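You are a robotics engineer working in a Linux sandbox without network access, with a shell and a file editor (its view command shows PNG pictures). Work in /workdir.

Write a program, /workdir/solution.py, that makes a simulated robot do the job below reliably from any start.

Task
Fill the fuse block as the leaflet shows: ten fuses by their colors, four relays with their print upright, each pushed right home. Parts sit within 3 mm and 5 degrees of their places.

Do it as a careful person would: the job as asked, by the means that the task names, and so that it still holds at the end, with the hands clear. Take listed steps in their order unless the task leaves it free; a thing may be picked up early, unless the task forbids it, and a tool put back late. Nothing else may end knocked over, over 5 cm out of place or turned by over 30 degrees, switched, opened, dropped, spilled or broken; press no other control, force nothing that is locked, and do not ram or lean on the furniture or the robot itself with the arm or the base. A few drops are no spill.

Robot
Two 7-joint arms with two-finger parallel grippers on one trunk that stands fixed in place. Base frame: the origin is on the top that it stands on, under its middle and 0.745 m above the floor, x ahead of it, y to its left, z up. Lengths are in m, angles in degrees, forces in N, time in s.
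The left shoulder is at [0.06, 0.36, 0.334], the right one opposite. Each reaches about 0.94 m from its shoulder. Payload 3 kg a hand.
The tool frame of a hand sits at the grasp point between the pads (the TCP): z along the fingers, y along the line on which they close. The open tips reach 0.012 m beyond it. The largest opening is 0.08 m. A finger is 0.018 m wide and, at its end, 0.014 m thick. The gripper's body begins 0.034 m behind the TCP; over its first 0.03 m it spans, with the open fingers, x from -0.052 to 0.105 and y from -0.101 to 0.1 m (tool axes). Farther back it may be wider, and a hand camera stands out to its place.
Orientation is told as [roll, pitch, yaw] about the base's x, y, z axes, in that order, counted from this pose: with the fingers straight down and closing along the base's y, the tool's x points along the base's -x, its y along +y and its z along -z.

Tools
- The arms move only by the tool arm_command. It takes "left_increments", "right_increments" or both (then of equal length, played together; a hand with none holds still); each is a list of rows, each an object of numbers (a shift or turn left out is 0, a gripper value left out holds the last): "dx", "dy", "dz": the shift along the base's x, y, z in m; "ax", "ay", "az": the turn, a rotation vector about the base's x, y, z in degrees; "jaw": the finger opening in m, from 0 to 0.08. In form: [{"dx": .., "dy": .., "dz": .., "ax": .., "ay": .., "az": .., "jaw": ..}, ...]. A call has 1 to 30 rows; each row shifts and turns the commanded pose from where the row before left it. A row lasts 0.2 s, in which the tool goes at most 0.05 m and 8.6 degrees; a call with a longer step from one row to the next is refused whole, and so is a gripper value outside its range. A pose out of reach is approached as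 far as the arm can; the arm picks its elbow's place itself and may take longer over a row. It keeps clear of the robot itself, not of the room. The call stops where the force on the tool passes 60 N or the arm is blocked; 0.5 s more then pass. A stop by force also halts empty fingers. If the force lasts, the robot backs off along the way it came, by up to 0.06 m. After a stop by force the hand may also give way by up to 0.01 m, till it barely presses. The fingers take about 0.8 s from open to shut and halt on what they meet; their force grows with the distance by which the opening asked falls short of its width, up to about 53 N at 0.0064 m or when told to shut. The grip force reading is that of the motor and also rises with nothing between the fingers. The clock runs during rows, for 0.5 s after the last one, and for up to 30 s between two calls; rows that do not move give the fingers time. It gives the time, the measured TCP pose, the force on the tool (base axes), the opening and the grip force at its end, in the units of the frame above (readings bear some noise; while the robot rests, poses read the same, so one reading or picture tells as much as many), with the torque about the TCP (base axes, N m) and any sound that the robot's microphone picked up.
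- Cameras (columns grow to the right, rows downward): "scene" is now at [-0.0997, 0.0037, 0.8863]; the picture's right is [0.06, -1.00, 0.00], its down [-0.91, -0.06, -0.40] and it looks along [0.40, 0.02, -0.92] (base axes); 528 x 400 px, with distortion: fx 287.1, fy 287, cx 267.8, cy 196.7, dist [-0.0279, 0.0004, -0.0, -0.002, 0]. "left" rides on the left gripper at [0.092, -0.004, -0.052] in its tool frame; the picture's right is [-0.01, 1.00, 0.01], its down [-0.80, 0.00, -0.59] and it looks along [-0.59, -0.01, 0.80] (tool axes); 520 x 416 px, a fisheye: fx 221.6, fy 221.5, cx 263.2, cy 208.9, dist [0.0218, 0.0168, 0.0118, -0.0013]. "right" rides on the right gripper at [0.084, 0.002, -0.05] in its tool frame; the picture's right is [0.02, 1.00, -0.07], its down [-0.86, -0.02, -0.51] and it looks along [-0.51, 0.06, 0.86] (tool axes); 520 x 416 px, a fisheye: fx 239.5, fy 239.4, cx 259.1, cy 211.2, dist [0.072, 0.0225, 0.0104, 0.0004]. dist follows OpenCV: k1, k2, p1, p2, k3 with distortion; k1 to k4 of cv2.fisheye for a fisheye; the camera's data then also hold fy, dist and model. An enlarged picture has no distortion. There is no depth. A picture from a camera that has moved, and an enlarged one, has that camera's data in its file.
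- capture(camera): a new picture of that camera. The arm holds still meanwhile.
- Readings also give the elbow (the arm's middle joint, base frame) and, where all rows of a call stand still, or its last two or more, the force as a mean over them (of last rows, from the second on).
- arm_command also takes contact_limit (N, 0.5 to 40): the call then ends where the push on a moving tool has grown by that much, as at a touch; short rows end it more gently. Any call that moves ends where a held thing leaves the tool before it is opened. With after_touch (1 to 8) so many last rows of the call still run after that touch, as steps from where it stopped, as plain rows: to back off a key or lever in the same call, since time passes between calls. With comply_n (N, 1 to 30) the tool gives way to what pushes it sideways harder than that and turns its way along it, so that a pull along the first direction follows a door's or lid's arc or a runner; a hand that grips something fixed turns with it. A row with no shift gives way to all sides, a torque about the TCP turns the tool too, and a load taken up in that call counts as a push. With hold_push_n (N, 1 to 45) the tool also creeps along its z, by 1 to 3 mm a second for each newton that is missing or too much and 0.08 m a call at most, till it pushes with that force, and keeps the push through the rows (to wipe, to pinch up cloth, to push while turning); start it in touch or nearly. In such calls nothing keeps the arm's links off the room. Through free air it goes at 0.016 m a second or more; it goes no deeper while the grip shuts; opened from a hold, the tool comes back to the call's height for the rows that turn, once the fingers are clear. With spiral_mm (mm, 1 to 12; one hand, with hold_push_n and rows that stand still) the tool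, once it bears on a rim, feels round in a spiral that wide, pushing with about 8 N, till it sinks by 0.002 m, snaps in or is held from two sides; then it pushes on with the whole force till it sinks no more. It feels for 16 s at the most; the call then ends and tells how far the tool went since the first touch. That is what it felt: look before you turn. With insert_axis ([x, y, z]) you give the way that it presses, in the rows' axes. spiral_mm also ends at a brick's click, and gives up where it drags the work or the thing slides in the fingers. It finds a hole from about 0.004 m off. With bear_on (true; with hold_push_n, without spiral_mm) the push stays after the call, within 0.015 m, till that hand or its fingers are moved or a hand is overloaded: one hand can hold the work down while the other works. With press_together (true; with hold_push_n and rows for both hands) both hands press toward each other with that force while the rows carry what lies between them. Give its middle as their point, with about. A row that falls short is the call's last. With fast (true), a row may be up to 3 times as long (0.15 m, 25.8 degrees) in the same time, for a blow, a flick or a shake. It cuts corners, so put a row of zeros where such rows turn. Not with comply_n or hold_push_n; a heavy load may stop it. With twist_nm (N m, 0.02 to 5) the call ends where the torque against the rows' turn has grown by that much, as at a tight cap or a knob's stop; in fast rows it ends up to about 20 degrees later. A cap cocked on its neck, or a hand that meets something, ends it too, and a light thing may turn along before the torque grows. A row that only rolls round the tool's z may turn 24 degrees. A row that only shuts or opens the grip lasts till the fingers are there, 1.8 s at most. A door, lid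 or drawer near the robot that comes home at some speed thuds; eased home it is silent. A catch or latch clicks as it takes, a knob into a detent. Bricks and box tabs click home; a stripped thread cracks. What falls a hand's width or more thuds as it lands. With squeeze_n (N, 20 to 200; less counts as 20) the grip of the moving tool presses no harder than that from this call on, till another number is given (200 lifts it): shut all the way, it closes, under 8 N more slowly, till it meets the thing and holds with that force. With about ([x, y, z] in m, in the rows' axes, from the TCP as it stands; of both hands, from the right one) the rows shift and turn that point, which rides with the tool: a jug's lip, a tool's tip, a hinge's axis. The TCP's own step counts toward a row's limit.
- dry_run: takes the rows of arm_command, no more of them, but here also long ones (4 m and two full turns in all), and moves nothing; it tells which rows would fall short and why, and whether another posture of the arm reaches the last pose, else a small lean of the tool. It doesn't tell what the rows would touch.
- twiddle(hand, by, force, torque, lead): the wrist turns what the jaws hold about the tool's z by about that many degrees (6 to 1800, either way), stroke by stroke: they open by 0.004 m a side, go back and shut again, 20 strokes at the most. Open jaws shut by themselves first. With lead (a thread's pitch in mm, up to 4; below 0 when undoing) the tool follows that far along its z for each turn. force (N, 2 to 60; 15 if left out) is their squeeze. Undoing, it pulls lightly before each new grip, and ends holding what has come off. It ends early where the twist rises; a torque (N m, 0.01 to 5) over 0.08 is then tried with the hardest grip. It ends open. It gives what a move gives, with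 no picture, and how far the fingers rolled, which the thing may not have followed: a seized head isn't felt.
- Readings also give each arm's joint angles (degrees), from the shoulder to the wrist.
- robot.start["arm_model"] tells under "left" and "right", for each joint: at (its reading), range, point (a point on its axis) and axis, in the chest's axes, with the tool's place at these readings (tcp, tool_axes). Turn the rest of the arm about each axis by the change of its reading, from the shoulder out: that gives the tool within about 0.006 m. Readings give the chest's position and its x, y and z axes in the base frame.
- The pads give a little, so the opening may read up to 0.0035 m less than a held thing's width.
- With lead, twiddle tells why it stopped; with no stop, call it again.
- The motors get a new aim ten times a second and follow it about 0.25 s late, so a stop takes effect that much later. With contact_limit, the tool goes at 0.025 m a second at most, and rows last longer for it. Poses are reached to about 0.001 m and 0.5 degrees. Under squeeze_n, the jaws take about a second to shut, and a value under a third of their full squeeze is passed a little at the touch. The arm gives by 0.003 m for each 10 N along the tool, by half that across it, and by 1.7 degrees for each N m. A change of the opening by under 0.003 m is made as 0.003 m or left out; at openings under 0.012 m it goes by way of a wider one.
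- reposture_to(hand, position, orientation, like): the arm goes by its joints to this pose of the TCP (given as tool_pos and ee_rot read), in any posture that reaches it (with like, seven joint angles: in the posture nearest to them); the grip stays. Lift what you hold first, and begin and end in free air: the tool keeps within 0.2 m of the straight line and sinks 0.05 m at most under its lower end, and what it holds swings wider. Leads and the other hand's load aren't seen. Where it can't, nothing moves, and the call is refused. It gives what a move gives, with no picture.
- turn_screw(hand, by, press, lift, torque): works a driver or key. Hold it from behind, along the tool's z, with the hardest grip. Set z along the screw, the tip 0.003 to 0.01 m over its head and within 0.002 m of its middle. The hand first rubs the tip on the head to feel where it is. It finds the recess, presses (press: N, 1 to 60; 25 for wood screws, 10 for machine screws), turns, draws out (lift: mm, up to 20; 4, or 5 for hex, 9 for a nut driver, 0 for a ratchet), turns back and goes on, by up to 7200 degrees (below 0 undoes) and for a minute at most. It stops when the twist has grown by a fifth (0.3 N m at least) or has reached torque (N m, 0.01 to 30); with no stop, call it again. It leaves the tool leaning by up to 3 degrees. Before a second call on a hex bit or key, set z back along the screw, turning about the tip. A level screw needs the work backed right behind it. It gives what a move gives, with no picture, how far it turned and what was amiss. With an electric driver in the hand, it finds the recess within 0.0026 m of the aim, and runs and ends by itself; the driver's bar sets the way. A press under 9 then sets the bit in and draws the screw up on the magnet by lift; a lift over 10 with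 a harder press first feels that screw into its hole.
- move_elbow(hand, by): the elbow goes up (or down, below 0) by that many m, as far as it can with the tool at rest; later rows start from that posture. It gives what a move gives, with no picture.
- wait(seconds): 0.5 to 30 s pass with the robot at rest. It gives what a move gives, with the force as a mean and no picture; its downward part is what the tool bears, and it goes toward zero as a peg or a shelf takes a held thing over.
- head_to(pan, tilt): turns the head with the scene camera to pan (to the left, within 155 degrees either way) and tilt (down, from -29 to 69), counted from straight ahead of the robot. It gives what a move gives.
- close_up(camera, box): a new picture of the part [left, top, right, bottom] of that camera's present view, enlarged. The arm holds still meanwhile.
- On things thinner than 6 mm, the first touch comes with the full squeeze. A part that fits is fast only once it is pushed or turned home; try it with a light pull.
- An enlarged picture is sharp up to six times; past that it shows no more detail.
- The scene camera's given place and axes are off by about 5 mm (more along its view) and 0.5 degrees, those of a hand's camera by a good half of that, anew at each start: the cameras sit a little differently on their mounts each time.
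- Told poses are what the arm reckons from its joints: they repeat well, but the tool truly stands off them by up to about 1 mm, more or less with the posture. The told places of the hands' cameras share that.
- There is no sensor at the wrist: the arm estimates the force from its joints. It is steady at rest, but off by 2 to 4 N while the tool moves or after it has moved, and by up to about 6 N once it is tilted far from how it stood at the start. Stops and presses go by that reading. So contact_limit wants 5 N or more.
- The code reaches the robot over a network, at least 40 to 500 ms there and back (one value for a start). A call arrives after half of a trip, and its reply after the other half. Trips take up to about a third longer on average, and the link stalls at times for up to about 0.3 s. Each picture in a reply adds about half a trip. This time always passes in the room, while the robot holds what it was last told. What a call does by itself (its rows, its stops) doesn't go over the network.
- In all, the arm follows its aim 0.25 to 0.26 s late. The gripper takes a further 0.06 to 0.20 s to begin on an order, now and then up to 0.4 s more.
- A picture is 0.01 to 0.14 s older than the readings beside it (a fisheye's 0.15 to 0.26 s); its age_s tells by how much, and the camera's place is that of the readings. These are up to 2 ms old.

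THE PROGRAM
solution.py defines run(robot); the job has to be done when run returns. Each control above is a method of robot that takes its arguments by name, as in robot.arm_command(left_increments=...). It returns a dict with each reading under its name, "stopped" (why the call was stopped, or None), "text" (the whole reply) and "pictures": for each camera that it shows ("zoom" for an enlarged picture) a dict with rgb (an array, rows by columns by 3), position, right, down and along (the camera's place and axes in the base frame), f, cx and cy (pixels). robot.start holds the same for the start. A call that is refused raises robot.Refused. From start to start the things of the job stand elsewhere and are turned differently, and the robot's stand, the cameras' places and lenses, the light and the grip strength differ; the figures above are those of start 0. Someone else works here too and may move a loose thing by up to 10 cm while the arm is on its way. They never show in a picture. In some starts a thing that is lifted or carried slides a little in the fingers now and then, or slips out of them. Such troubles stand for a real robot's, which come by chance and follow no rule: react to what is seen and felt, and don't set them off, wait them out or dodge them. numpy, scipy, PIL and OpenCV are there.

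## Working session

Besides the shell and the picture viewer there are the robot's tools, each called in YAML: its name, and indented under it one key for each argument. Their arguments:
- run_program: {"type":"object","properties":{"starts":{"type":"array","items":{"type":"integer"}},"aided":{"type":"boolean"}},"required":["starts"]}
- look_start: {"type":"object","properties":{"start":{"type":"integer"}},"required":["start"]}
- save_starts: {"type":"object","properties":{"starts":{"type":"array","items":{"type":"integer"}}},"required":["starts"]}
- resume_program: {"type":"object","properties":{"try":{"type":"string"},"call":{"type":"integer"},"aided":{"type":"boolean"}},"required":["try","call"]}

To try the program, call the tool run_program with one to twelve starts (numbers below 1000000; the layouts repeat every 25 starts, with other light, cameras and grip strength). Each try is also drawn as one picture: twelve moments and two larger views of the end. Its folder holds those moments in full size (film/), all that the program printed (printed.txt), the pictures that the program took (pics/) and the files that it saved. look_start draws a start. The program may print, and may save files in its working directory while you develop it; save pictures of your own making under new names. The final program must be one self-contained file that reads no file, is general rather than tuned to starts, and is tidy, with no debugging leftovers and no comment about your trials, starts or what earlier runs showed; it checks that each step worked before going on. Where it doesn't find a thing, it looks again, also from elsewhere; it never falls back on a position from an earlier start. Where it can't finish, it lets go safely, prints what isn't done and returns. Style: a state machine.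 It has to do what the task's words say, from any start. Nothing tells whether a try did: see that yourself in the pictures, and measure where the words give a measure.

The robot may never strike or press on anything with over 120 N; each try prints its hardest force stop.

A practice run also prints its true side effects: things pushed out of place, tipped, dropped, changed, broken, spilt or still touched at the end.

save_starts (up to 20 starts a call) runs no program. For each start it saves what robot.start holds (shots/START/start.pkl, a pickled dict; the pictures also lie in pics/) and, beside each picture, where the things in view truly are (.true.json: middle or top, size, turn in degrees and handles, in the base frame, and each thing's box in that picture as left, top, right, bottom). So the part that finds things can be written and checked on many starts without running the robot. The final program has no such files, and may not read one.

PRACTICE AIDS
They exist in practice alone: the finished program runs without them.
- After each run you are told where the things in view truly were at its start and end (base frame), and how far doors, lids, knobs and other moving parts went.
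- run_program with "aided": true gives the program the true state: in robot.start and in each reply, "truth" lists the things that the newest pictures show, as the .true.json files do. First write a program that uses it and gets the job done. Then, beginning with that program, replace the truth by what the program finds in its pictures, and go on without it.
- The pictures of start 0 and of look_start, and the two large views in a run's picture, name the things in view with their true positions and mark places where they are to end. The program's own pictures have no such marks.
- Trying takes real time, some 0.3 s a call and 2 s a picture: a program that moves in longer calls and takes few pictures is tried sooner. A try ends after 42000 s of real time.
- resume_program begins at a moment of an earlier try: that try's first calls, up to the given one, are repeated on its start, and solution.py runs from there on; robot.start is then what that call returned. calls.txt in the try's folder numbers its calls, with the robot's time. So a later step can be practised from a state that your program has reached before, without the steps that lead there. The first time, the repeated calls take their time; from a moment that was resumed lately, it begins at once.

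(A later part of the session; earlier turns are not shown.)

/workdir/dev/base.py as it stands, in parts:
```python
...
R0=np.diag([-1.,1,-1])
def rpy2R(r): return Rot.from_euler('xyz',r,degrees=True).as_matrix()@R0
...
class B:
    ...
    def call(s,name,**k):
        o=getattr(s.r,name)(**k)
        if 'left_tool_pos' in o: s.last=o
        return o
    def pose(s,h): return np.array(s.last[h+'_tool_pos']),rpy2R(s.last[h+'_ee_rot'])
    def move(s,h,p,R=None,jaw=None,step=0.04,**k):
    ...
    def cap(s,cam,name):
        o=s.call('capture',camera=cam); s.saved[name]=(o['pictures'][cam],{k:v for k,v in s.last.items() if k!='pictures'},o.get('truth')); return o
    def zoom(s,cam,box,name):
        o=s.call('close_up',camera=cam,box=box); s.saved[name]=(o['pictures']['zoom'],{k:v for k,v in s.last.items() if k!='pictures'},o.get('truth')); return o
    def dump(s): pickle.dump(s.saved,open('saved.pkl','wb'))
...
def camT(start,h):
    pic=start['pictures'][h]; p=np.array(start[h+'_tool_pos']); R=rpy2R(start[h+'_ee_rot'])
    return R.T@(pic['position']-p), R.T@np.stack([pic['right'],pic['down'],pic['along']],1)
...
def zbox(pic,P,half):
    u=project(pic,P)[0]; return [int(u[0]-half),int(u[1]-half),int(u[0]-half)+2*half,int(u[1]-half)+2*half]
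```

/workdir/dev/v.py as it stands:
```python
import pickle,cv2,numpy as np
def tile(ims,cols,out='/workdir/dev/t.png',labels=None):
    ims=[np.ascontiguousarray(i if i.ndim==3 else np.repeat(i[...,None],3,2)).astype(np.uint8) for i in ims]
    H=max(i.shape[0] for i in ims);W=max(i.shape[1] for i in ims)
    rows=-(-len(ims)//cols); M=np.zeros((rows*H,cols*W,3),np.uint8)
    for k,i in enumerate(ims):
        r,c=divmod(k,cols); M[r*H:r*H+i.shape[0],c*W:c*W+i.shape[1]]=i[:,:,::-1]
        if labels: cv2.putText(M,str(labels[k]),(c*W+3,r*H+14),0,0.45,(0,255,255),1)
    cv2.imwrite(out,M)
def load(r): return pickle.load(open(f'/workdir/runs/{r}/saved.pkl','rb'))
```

View /workdir/dev/t.png

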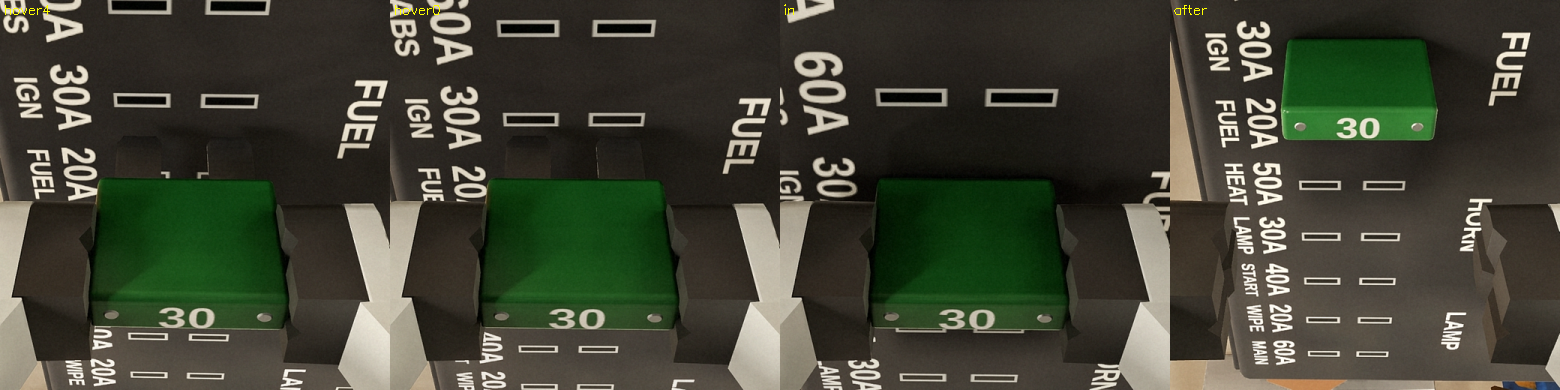

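```bash
cd /workdir
cat >> dev/base.py <<'E'
def extra(o): return [l for l in o['text'].split('\n') if not l.startswith(('left_','right_','left joints','right joints','chest','head','time'))] or ''
_log=open('log.txt','w')
def log(*a): print(*a,file=_log,flush=True)
def campic(b,h):
    p,Rr=b.pose(h); t,C=camT(b.r.start,h); pic=dict(b.r.start['pictures'][h]); pic['position']=p+Rr@t
    pic['right'],pic['down'],pic['along']=(Rr@C).T; return pic
def st(b,h,tag): o=b.last; log(tag,o['time_s'],o[h+'_tool_pos'],o[h+'_ee_rot'],o[h+'_opening'],o[h+'_ft_force'],[int(x) for x in o[h+'_joint angles']],extra(o))
def near(o,p,r=0.04): return [(t['centre'],t['yaw'],t['tilt']) for t in o['truth'] if np.linalg.norm(np.array(t['centre'])-p)<r]
E
sed -i "s/^_log=open('log.txt','w')//; s/print(\*a,file=_log,flush=True)/print(*a,file=open('log.txt','a'))/" dev/base.py
cat dev/base.py > solution.py; cat >> solution.py <<'E'
def run(robot):
    b=B(robot); S=robot.start
    def z(h,name,half=60):
        p,Rr=b.pose(h); o=b.zoom(h,zbox(campic(b,h),p+Rr@[0,0,0.022],half),name); log(name,near(o,p,0.07)); b.dump(); return o
    def jaw(h,w): b.call('arm_command',**{h+'_increments':[{'jaw':w},{}]}); st(b,h,'jaw')
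    def go(h,p,R,**k): b.move(h,p,R,**k); st(b,h,'go'); b.move(h,p,R)
    a=np.radians(7); ex=np.array([np.sin(a),-np.cos(a),0]); ey=np.array([np.cos(a),np.sin(a),0]); O=np.array([0.2755,-0.0711,0.0358]); up=np.array([0,0,1.])
    def cycle(g,t,c,ang,L,body,thick,zt):
        u=np.array([np.cos(np.radians(ang)),np.sin(np.radians(ang)),0]); R=rpy2R([0,0,ang])
        top=np.array(c)+u*L/2; gap=body-0.008+0.009
        p=top-u*gap; p[2]=zt
        go(g,p+up*0.15,R,jaw=0.045); go(g,p,R); jaw(g,0); go(g,p+up*0.15,R,step=0.02)
        if b.last[g+'_opening']<0.01: return
        loc=R.T@(top-p)
        RL=rpy2R([0,-45,-90]); RR=rpy2R([0,-45,90]); Rg,Rt=(RL,RR) if g=='left' else (RR,RL)
        H=np.array([0.4,-0.03,0.2])
        pt=H-Rt@[0,0,0.0123-(body-0.008-0.0025)]
        go(t,pt-Rt[:,2]*0.09,Rt,jaw=0.045)
        go(g,H-Rg@loc,Rg)
        go(t,pt-Rt[:,2]*0.03,Rt); z(t,t+'_pre'); z(g,g+'_give')
        log(b.call('dry_run',**{t+'_increments':[dict(zip(('dx','dy','dz'),Rt[:,2]*0.003))]*15})['text'])
        go(t,pt,Rt,step=0.01); st(b,t,'at'); log(pt); b.cap('scene',t+'_scene')
        jaw(t,0); jaw(g,0.045)
        go(g,H-Rg@loc-Rg[:,2]*0.04,Rg); z(t,t+'_has')
        b.move(g,[0.4,0.35 if g=='left' else -0.35,0.3],R0)
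        return True
    b.move('right',[0.4,-0.35,0.35],R0)
    if cycle('left','right',[0.319,0.286,-0.0005],70,0.034,0.0216,0.009,0.0085):
        h='right'; R=rpy2R([0,0,97]); q=O+ex*(-4.5*0.02206+0.002)+ey*0.0015+up*0.0353
        go(h,q+up*0.1,R); go(h,q+up*0.002,R)
        o=b.call('arm_command',right_increments=[{}]*3,hold_push_n=45,spiral_mm=4); st(b,h,'spiral')
        z(h,'in'); jaw(h,0.04); go(h,q+up*0.2,R)
    b.move('right',[0.4,-0.25,0.25],R0)
    if cycle('right','left',[0.385,-0.251,0.009],-20,0.037,0.0255,0.028,0.013):
        h='left'; R=rpy2R([0,0,-60]); q=np.array([0.17,-0.08,-0.005+0.037-0.0027])
        go(h,q+up*0.15,R); go(h,q+up*0.004,R); b.move(h,q-up*0.006,R,step=0.001,contact_limit=5); st(b,h,'touch'); jaw(h,0.045); go(h,q+up*0.04,R); z(h,'stand')
        go(h,q+up*0.2,R)
    h='left'; R=rpy2R([0,0,-80]); q=np.array([0.277,0.234,0.004+0.0123])
    b.move(h,[0.35,0.1,0.25],R)
    R=rpy2R([0,20,-80]); go(h,q+up*0.1,R,jaw=0); go(h,q+up*0.006,R); b.move(h,q-up*0.006,R,step=0.001,contact_limit=6); st(b,h,'touch')
    b.call('arm_command',left_increments=[{'dy':0.003}]*8,hold_push_n=8,insert_axis=[0,0,-1]); st(b,h,'drag'); b.move(h,b.pose(h)[0]+up*0.03,R); z(h,'drag')
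E
```

```text
(no output)
```

run_program:
  starts: [0]
  aided: true

```text
start 0: the program ran to its end; ended at 106 s after 81 calls; force stops 0; side effects: none; picture: runs/009_start0/film.png
truly, at the start (base frame, m): maxi fuse middle [0.182, 0.205, 0.0], turned 93.0 degrees; maxi fuse middle [0.22, 0.262, 0.0], turned 90.0 degrees; maxi fuse middle [0.142, 0.126, 0.0], turned -161.0 degrees; maxi fuse middle [0.299, 0.153, 0.018], turned 7.0 degrees; maxi fuse middle [0.205, 0.061, 0.0], turned -72.0 degrees; maxi fuse middle [0.283, 0.233, 0.0], turned -81.0 degrees; maxi fuse middle [0.319, 0.286, 0.0], turned 160.0 degrees; maxi fuse middle [0.236, 0.12, 0.018], turned -168.0 degrees; maxi fuse middle [0.347, 0.155, 0.0], turned 96.0 degrees; maxi fuse middle [0.351, 0.116, 0.0], turned 168.0 degrees; cube relay middle [0.274, -0.216, 0.009], turned 150.0 degrees; cube relay middle [0.27, -0.334, 0.021], turned 81.0 degrees; cube relay middle [0.463, -0.249, 0.009], turned -156.0 degrees; cube relay middle [0.385, -0.251, 0.009], turned 160.0 degrees; leaflet middle [0.535, 0.082, 0.132], turned -95.0 degrees; outlet nut middle [0.364, 0.338, 0.001], turned -105.0 degrees
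truly, at the end (base frame, m): maxi fuse middle [0.182, 0.205, 0.0], turned 93.0 degrees; maxi fuse middle [0.22, 0.262, 0.0], turned 90.0 degrees; maxi fuse middle [0.142, 0.126, 0.0], turned -161.0 degrees; maxi fuse middle [0.299, 0.153, 0.018], turned 7.0 degrees; maxi fuse middle [0.205, 0.061, 0.0], turned -72.0 degrees; maxi fuse middle [0.283, 0.256, 0.0], turned -81.0 degrees; maxi fuse middle [0.263, 0.028, 0.04], turned 7.0 degrees; maxi fuse middle [0.236, 0.12, 0.018], turned -168.0 degrees; maxi fuse middle [0.347, 0.155, 0.0], turned 96.0 degrees; maxi fuse middle [0.351, 0.116, 0.0], turned 168.0 degrees; cube relay middle [0.274, -0.216, 0.009], turned 150.0 degrees; cube relay middle [0.27, -0.334, 0.021], turned 81.0 degrees; cube relay middle [0.463, -0.249, 0.009], turned -156.0 degrees; cube relay middle [0.17, -0.081, 0.014], turned -60.0 degrees; fuse holder middle [0.266, 0.149, 0.004], turned -83.0 degrees; outlet nut middle [0.364, 0.338, 0.001], turned -105.0 degrees
STOP stopped in row 7 (left hand): the force on the tool changed by as much as was asked; the commanded pose now lies on the row's line, as far along as the tool got
STOP stopped in row 6 (left hand): the force on the tool changed by as much as was asked; the commanded pose now lies on the row's line, as far along as the tool got
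```

```bash
cd /workdir/dev; cut -c1-500 ../runs/009_start0/log.txt; python3 -c "
from v import *
d=load('009_start0'); ks=list(d)
tile([cv2.resize(d[k][0]['rgb'],None,fx=.7,fy=.7,interpolation=cv2.INTER_AREA) for k in ks],4,labels=ks)
"
```

```text
go 6.1 [0.3168, 0.2801, 0.1584] [0.1, -0.1, 70.2] 0.0449 [1.2, 1.0, 1.6] [-31, -55, 68, 173, 64, 58, 45] 
go 8.2 [0.3179, 0.2815, 0.009] [-0.2, -0.3, 70.1] 0.0449 [1.9, -0.7, 2.9] [-70, -47, 119, 163, 104, 40, 21] 
jaw 10.2 [0.3171, 0.28, 0.0088] [0.1, 0.4, 69.5] 0.0284 [0.0, -1.2, 1.8] [-70, -47, 119, 163, 103, 41, 21] 
go 12.3 [0.3158, 0.2807, 0.1581] [-0.2, 0.0, 70.0] 0.0284 [2.2, -1.4, 0.8] [-32, -58, 69, 173, 66, 60, 44] 
go 16.2 [0.401, -0.0939, 0.2643] [0.3, -45.0, 89.7] 0.0449 [1.6, 0.8, -0.4] [86, -36, -59, 160, 26, 19, -86] 
go 22.5 [0.4, -0.0068, 0.1897] [-0.4, -45.2, -89.5] 0.0284 [3.1, 1.2, 0.2] [-50, -49, 88, 146, 110, 74, -119] 
go 24.4 [0.4003, -0.0527, 0.2222] [-0.3, -45.1, 90.4] 0.0449 [1.3, 0.8, 1.2] [109, -35, -75, 158, 33, 7, -92] 
right_pre [([0.399, -0.019, 0.189], 0.0, 44)]
left_give [([0.399, -0.019, 0.189], 0.0, 44)]
every row is in reach
go 26.5 [0.3996, -0.0307, 0.2009] [0.4, -45.1, 89.8] 0.0449 [0.4, 1.4, 0.6] [121, -36, -84, 155, 34, 2, -94] 
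at 27.3 [0.4004, -0.0308, 0.2011] [0.3, -45.0, 89.9] 0.0449 [0.8, 1.6, -0.1] [121, -36, -84, 155, 34, 2, -94] 
[ 0.4        -0.03084853  0.20084853]
jaw 28.7 [0.3998, -0.0312, 0.2012] [-0.3, -45.2, 90.3] 0.0284 [-1.4, 1.2, 0.7] [121, -36, -84, 156, 34, 2, -94] 
jaw 29.9 [0.4, -0.0081, 0.1908] [0.5, -45.1, -90.1] 0.0455 [3.0, 1.6, -0.2] [-50, -49, 88, 146, 110, 73, -119] 
go 30.8 [0.3992, 0.0208, 0.219] [-0.2, -44.6, -90.1] 0.0455 [2.8, 1.1, -0.4] [-46, -49, 80, 149, 104, 76, -118] 
right_has [([0.4, -0.02, 0.189], 0.0, 44)]
go 36.6 [0.2652, 0.0263, 0.1704] [-0.1, 0.2, 96.5] 0.0284 [0.9, -0.8, 0.1] [95, -2, -33, 148, -3, 33, -32] 
go 38.5 [0.2656, 0.0263, 0.0735] [0.1, -0.2, 97.1] 0.0284 [0.6, -1.7, 0.8] [90, 15, -24, 148, 20, 18, -49] 
spiral 45.0 [0.2635, 0.0283, 0.0565] [0.3, 0.3, 96.8] 0.0284 [0.2, -0.4, 2.7] [87, 18, -20, 147, 22, 17, -50] ['the right tool went since the first touch: [-0.0015, 0.0024, -0.0126]', 'heard: snap', 'stopped in row 3 (right hand): it sank and bears again, or is held from two sides; the commanded pose is now the measured one']
in [([0.263, 0.028, 0.04], 7.0, 1)]
jaw 46.2 [0.2635, 0.0282, 0.0564] [0.3, 0.3, 96.8] 0.0394 [0.8, -0.8, 2.2] [87, 18, -20, 147, 22, 17, -50] 
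go 48.1 [0.2654, 0.0249, 0.2715] [0.0, 0.1, 96.8] 0.0394 [1.1, -1.6, 1.8] [92, -16, -30, 144, -10, 51, -26] 
go 53.2 [0.3765, -0.2477, 0.1633] [0.1, -0.5, -19.9] 0.0444 [1.2, -0.9, 1.8] [47, -20, -32, 166, -21, 31, 54] 
go 55.4 [0.3781, -0.2487, 0.013] [-0.1, -0.2, -20.3] 0.0444 [0.7, -0.8, 1.5] [32, 19, -1, 159, 47, 0, 3] 
jaw 58.0 [0.3768, -0.248, 0.0131] [-0.1, -0.2, -19.7] 0.0281 [1.2, -0.5, 1.1] [32, 19, -1, 159, 47, 0, 3] 
go 60.2 [0.3779, -0.2483, 0.1629] [0.1, 0.2, -20.2] 0.0281 [-0.6, 0.4, -0.2] [53, -21, -40, 166, -25, 33, 57] 
go 64.1 [0.4, 0.0308, 0.2609] [0.1, -45.0, -90.3] 0.0455 [1.7, 0.2, -1.2] [-39, -42, 69, 149, 95, 71, -116] 
go 68.4 [0.4, -0.0516, 0.1833] [-0.6, -45.0, 90.3] 0.0281 [0.5, 0.9, 0.4] [120, -48, -103, 156, -47, 2, -36] 
go 70.1 [0.3999, -0.0107, 0.219] [-0.2, -45.1, -90.0] 0.0455 [1.7, 1.4, 0.2] [-45, -39, 83, 145, 102, 66, -118] 
left_pre [([0.4, -0.043, 0.188], -89.0, 45)]
right_give [([0.4, -0.043, 0.188], -89.0, 45)]
every row is in reach
go 72.3 [0.4003, -0.033, 0.1983] [-0.1, -45.1, -90.0] 0.0455 [3.1, -0.2, -0.7] [-50, -39, 91, 142, 106, 64, -119] 
at 73.0 [0.4002, -0.0312, 0.1982] [-0.1, -45.1, -90.0] 0.0455 [1.9, 0.0, -0.7] [-50, -39, 90, 143, 106, 64, -119] 
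[ 0.4        -0.03190919  0.19809081]
jaw 74.3 [0.4003, -0.0312, 0.1982] [-0.1, -45.1, -90.0] 0.0273 [3.6, -0.3, -0.4] [-50, -39, 90, 143, 106, 64, -119] 
jaw 75.7 [0.3999, -0.0515, 0.1845] [0.2, -45.0, 90.3] 0.0452 [1.3, 1.3, 0.4] [119, -49, -102, 155, -46, 4, -36] 
go 76.4 [0.4002, -0.0797, 0.2126] [0.1, -45.0, 89.8] 0.0452 [1.1, 0.0, 0.7] [107, -53, -94, 158, -45, 12, -38] 
left_has [([0.4, -0.043, 0.188], -89.0, 45)]
go 83.6 [0.1691, -0.0796, 0.179] [0.4, 0.1, -60.0] 0.0273 [-0.1, 0.0, 1.5] [-70, 1, 146, 145, -1, 35, 17] 
go 85.7 [0.1704, -0.0803, 0.033] [0.0, 0.0, -60.0] 0.0273 [0.9, -1.5, 3.0] [-65, -27, 149, 141, 44, 20, -16] 
touch 88.5 [0.17, -0.0802, 0.0291] [0.0, 0.1, -60.0] 0.0273 [1.5, -1.0, 2.1] [-61, -30, 145, 140, 49, 21, -19] ["stopped in row 7 (left hand): the force on the tool changed by as much as was asked; the commanded pose now lies on the row's line, as far along as the tool got"]
jaw 89.7 [0.17, -0.0802, 0.029] [0.0, 0.1, -60.0] 0.0455 [1.4, -1.2, 1.4] [-61, -30, 145, 140, 49, 21, -20] 
go 90.7 [0.1698, -0.0795, 0.0696] [0.3, -0.3, -60.1] 0.0455 [0.6, -0.8, 0.6] [-53, -23, 136, 143, 41, 24, -13] 
stand [([0.17, -0.081, 0.014], -60.0, 0)]
go 93.1 [0.1708, -0.0791, 0.2286] [-0.1, -0.1, -60.0] 0.0455 [-0.3, 0.1, 1.1] [-40, 16, 115, 143, -21, 45, 31] 
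go 97.9 [0.2769, 0.2336, 0.1163] [0.1, 20.1, -80.1] 0.0 [-0.4, -1.0, 0.5] [-85, 30, 112, 169, -54, 56, -2] 
go 100.3 [0.278, 0.2344, 0.0222] [-0.1, 20.0, -80.0] 0.0 [1.0, -0.7, 2.4] [-89, -17, 134, 169, 5, 14, -40] 
touch 102.9 [0.2769, 0.2341, 0.0188] [-0.1, 19.9, -80.0] 0.0 [0.2, -1.4, 1.1] [-91, -18, 136, 169, 6, 13, -40] ["stopped in row 6 (left hand): the force on the tool changed by as much as was asked; the commanded pose now lies on the row's line, as far along as the tool got"]
drag 105.1 [0.277, 0.2579, 0.0186] [-0.1, 19.7, -80.1] 0.0 [2.7, -4.0, 5.3] [-92, -18, 135, 172, 5, 10, -43] 
drag [([0.283, 0.256, 0.0], -81.0, 90)]
```

View /workdir/dev/t.png

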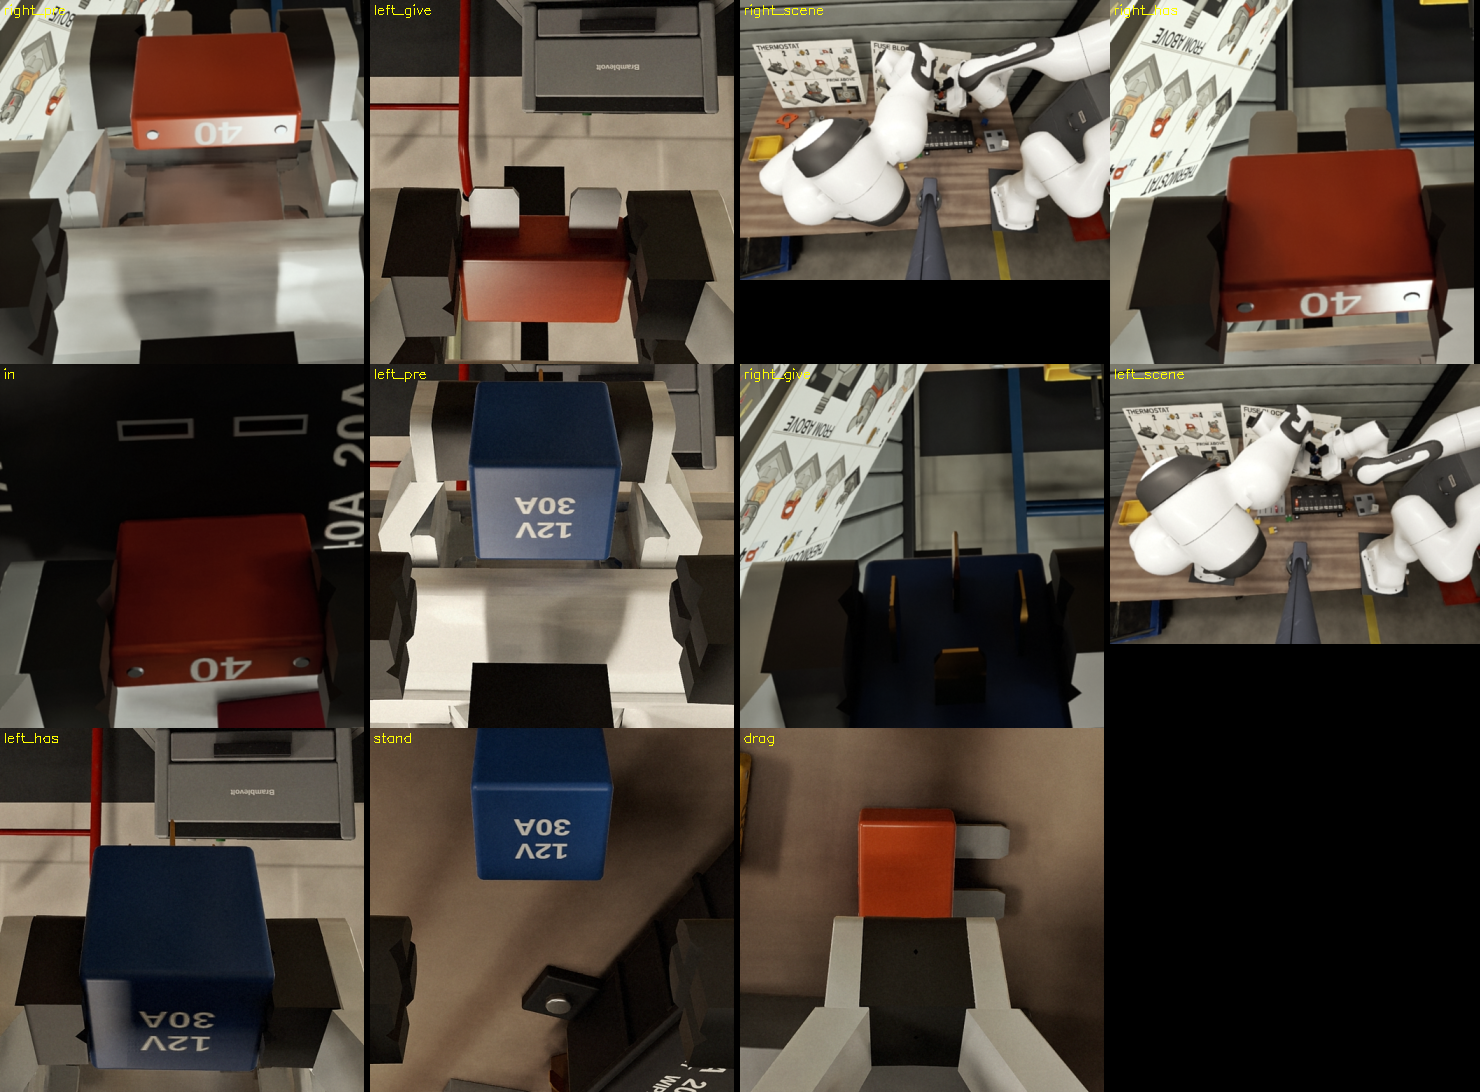

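```bash
cd /workdir; cp solution.py dev/exp_handover.py
mkdir -p dev/src; cd dev; cat > src/a_geom.py <<'E'
import itertools
from dataclasses import dataclass, field

import cv2
import numpy as np
from scipy import ndimage
from scipy.optimize import least_squares, linear_sum_assignment
from scipy.spatial.transform import Rotation

MM = 0.001
HANDS = ("left", "right")
OTHER = {"left": "right", "right": "left"}
SIDE = {"left": 1.0, "right": -1.0}
EX, EY, UP = np.eye(3)
FINGERS_DOWN = np.diag([-1.0, 1.0, -1.0])


# ---------------------------------------------------------------- geometry

def unit(v):
    v = np.asarray(v, float)
    return v / np.maximum(np.linalg.norm(v, axis=-1, keepdims=True), 1e-12)


def turn(axis, degrees):
    return Rotation.from_rotvec(np.asarray(axis, float) * degrees, degrees=True).as_matrix()


def rotvec(R):
    return Rotation.from_matrix(R).as_rotvec(degrees=True)


def heading(v):
    return float(np.degrees(np.arctan2(v[1], v[0])))


def grid(*axes):
    return np.stack(np.meshgrid(*axes, indexing="ij"), -1).reshape(-1, len(axes)).astype(float)


class Pose:
    """A place p and axes R (as columns). a @ b chains poses, a(points) carries points."""

    def __init__(self, p=(0, 0, 0), R=None):
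        self.p = np.array(p, float)
        self.R = np.eye(3) if R is None else np.array(R, float)

    def __matmul__(self, other):
        return Pose(self(other.p), self.R @ other.R)

    def __call__(self, points):
        return np.asarray(points, float) @ self.R.T + self.p

    def inverse(self):
        return Pose(-self.p @ self.R, self.R.T)

    def shifted(self, by):
        return Pose(self.p + by, self.R)

    def backed(self, by):
        return self.shifted(-by * self.R[:, 2])

    def toward(self, other, share):
        return Pose(self.p + share * (other.p - self.p), turn(rotvec(other.R @ self.R.T), share) @ self.R)

    def gap(self, other):
        """Distance in metres and angle in degrees to another pose."""
        return np.linalg.norm(other.p - self.p), np.linalg.norm(rotvec(other.R @ self.R.T))


def hand_axes(yaw, pitch=0.0, roll=0.0):
    return Rotation.from_euler("xyz", [roll, pitch, yaw], degrees=True).as_matrix() @ FINGERS_DOWN
E
cat > src/b_arm.py <<'E'


# ---------------------------------------------------------------- model of an arm

class Chain:
    """Kinematics of one arm, and balls that cover its links."""

    def __init__(self, model, chest):
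        self.at = np.array(model["at"], float)
        self.low, self.high = np.array(model["range"], float).T
        self.point = chest(model["point"])
        self.axis = unit(model["axis"]) @ chest.R.T
        axes = Rotation.from_matrix(np.array(model["tool_axes"]).T).as_matrix()
        self.tool = chest @ Pose(model["tcp"], axes)
        self.skew = np.cross(np.eye(3)[None], self.axis[:, None])
        self.link, self.centre, self.radius = (np.array(column) for column in zip(*self._balls()))

    def _balls(self):
        P, A = self.point, self.axis
        upper = unit(P[2] - P[1])
        fore = A[4] * np.sign(A[4] @ (P[4] - P[3]))
        for z in np.arange(0.03, P[0][2] - 0.03, 0.04):
            yield 0, [P[0][0], P[0][1], z], 0.075 if z < 0.05 else 0.064
        for s in (-0.065, 0.0, 0.065):
            yield 2, P[1] + s * A[1], 0.066
        for s in (0.07, 0.13, 0.19, 0.25):
            yield 3, P[1] + s * upper, 0.066
        for s in (-0.055, 0.0, 0.055):
            yield 4, P[3] + s * A[3], 0.062
        for s in (0.32, 0.27, 0.22):
            yield 5, P[4] - s * fore, 0.062
        for s, out in ((0.16, 0.05), (0.11, 0.07), (0.055, 0.075), (0.0, 0.075)):
            yield 5, P[4] - s * fore + out * A[5], 0.05
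        yield 6, P[4], 0.056
        for z in (-0.24, -0.2, -0.16, -0.125):
            yield 7, self.tool([0, 0, z]), 0.048
        for y, z in itertools.product(np.linspace(-0.08, 0.08, 7), (-0.054, -0.085, -0.115)):
            yield 7, self.tool([0, y, z]), 0.026
        for x, z, r in ((0.094, -0.067, 0.022), (0.06, -0.08, 0.015), (-0.036, -0.062, 0.024)):
            yield 7, self.tool([x, 0, z]), r
        for y, z in itertools.product((-0.032, 0.0, 0.032), (-0.022, 0.0)):
            yield 7, self.tool([0, y, z]), 0.014

    def _links(self, q):
        """Each link's turn and shift away from the model's posture, for postures q (n, 7)."""
        angle = np.radians(q - self.at)[..., None, None]
        local = np.eye(3) + np.sin(angle) * self.skew + (1 - np.cos(angle)) * (self.skew @ self.skew)
        R = np.empty((len(q), 8, 3, 3))
        t = np.zeros((len(q), 8, 3))
        R[:, 0] = np.eye(3)
        for j in range(7):
            R[:, j + 1] = R[:, j] @ local[:, j]
            t[:, j + 1] = t[:, j] + (R[:, j] - R[:, j + 1]) @ self.point[j]
        return R, t

    def tools(self, q):
        R, t = self._links(np.atleast_2d(q))
        return R[:, 7] @ self.tool.p + t[:, 7], R[:, 7] @ self.tool.R

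    def balls(self, q):
        R, t = self._links(np.atleast_2d(q))
        return np.einsum("nbij,bj->nbi", R[:, self.link], self.centre) + t[:, self.link]
E
cat > g.py <<'E'
from v import *
exec(open('src/a_geom.py').read()+open('src/b_arm.py').read())
from base import project
ims=[]
for i in (3,9,19,20,6,14):
    s=pickle.load(open(f'../shots/{i}/start.pkl','rb')); pic=s['pictures']['scene']; im=pic['rgb'].copy()
    def pr(P):
        R=np.stack([pic['right'],pic['down'],pic['along']]); q=(np.atleast_2d(P)-pic['position'])@R.T
        return cv2.projectPoints(q,np.zeros(3),np.zeros(3),np.array([[pic['f'],0,pic['cx']],[0,pic.get('fy',pic['f']),pic['cy']],[0,0,1]]),pic.get('dist',np.zeros(5)))[0][:,0],q[:,2]
    for h in HANDS:
        c=Chain(s['arm_model'][h],Pose(s['chest position'],np.array(s['chest axes']).T))
        u,z=pr(c.balls(c.at)[0])
        for a,zz,r in zip(u,z,c.radius):
            if zz>0.1 and abs(a).max()<900: cv2.circle(im,(int(a[0]),int(a[1])),int(pic['f']*r/zz),(255,0,0),1)
    for x,col in((0,(0,255,0)),(-0.06,(0,255,255))):
      for zz in np.arange(0,0.6,0.05):
        u,z=pr([x,0,zz]); cv2.circle(im,(int(u[0,0]),int(u[0,1])),2,col,-1)
    ims.append(im)
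tile(ims,3)
E
python3 g.py
```

```text
(no output)
```

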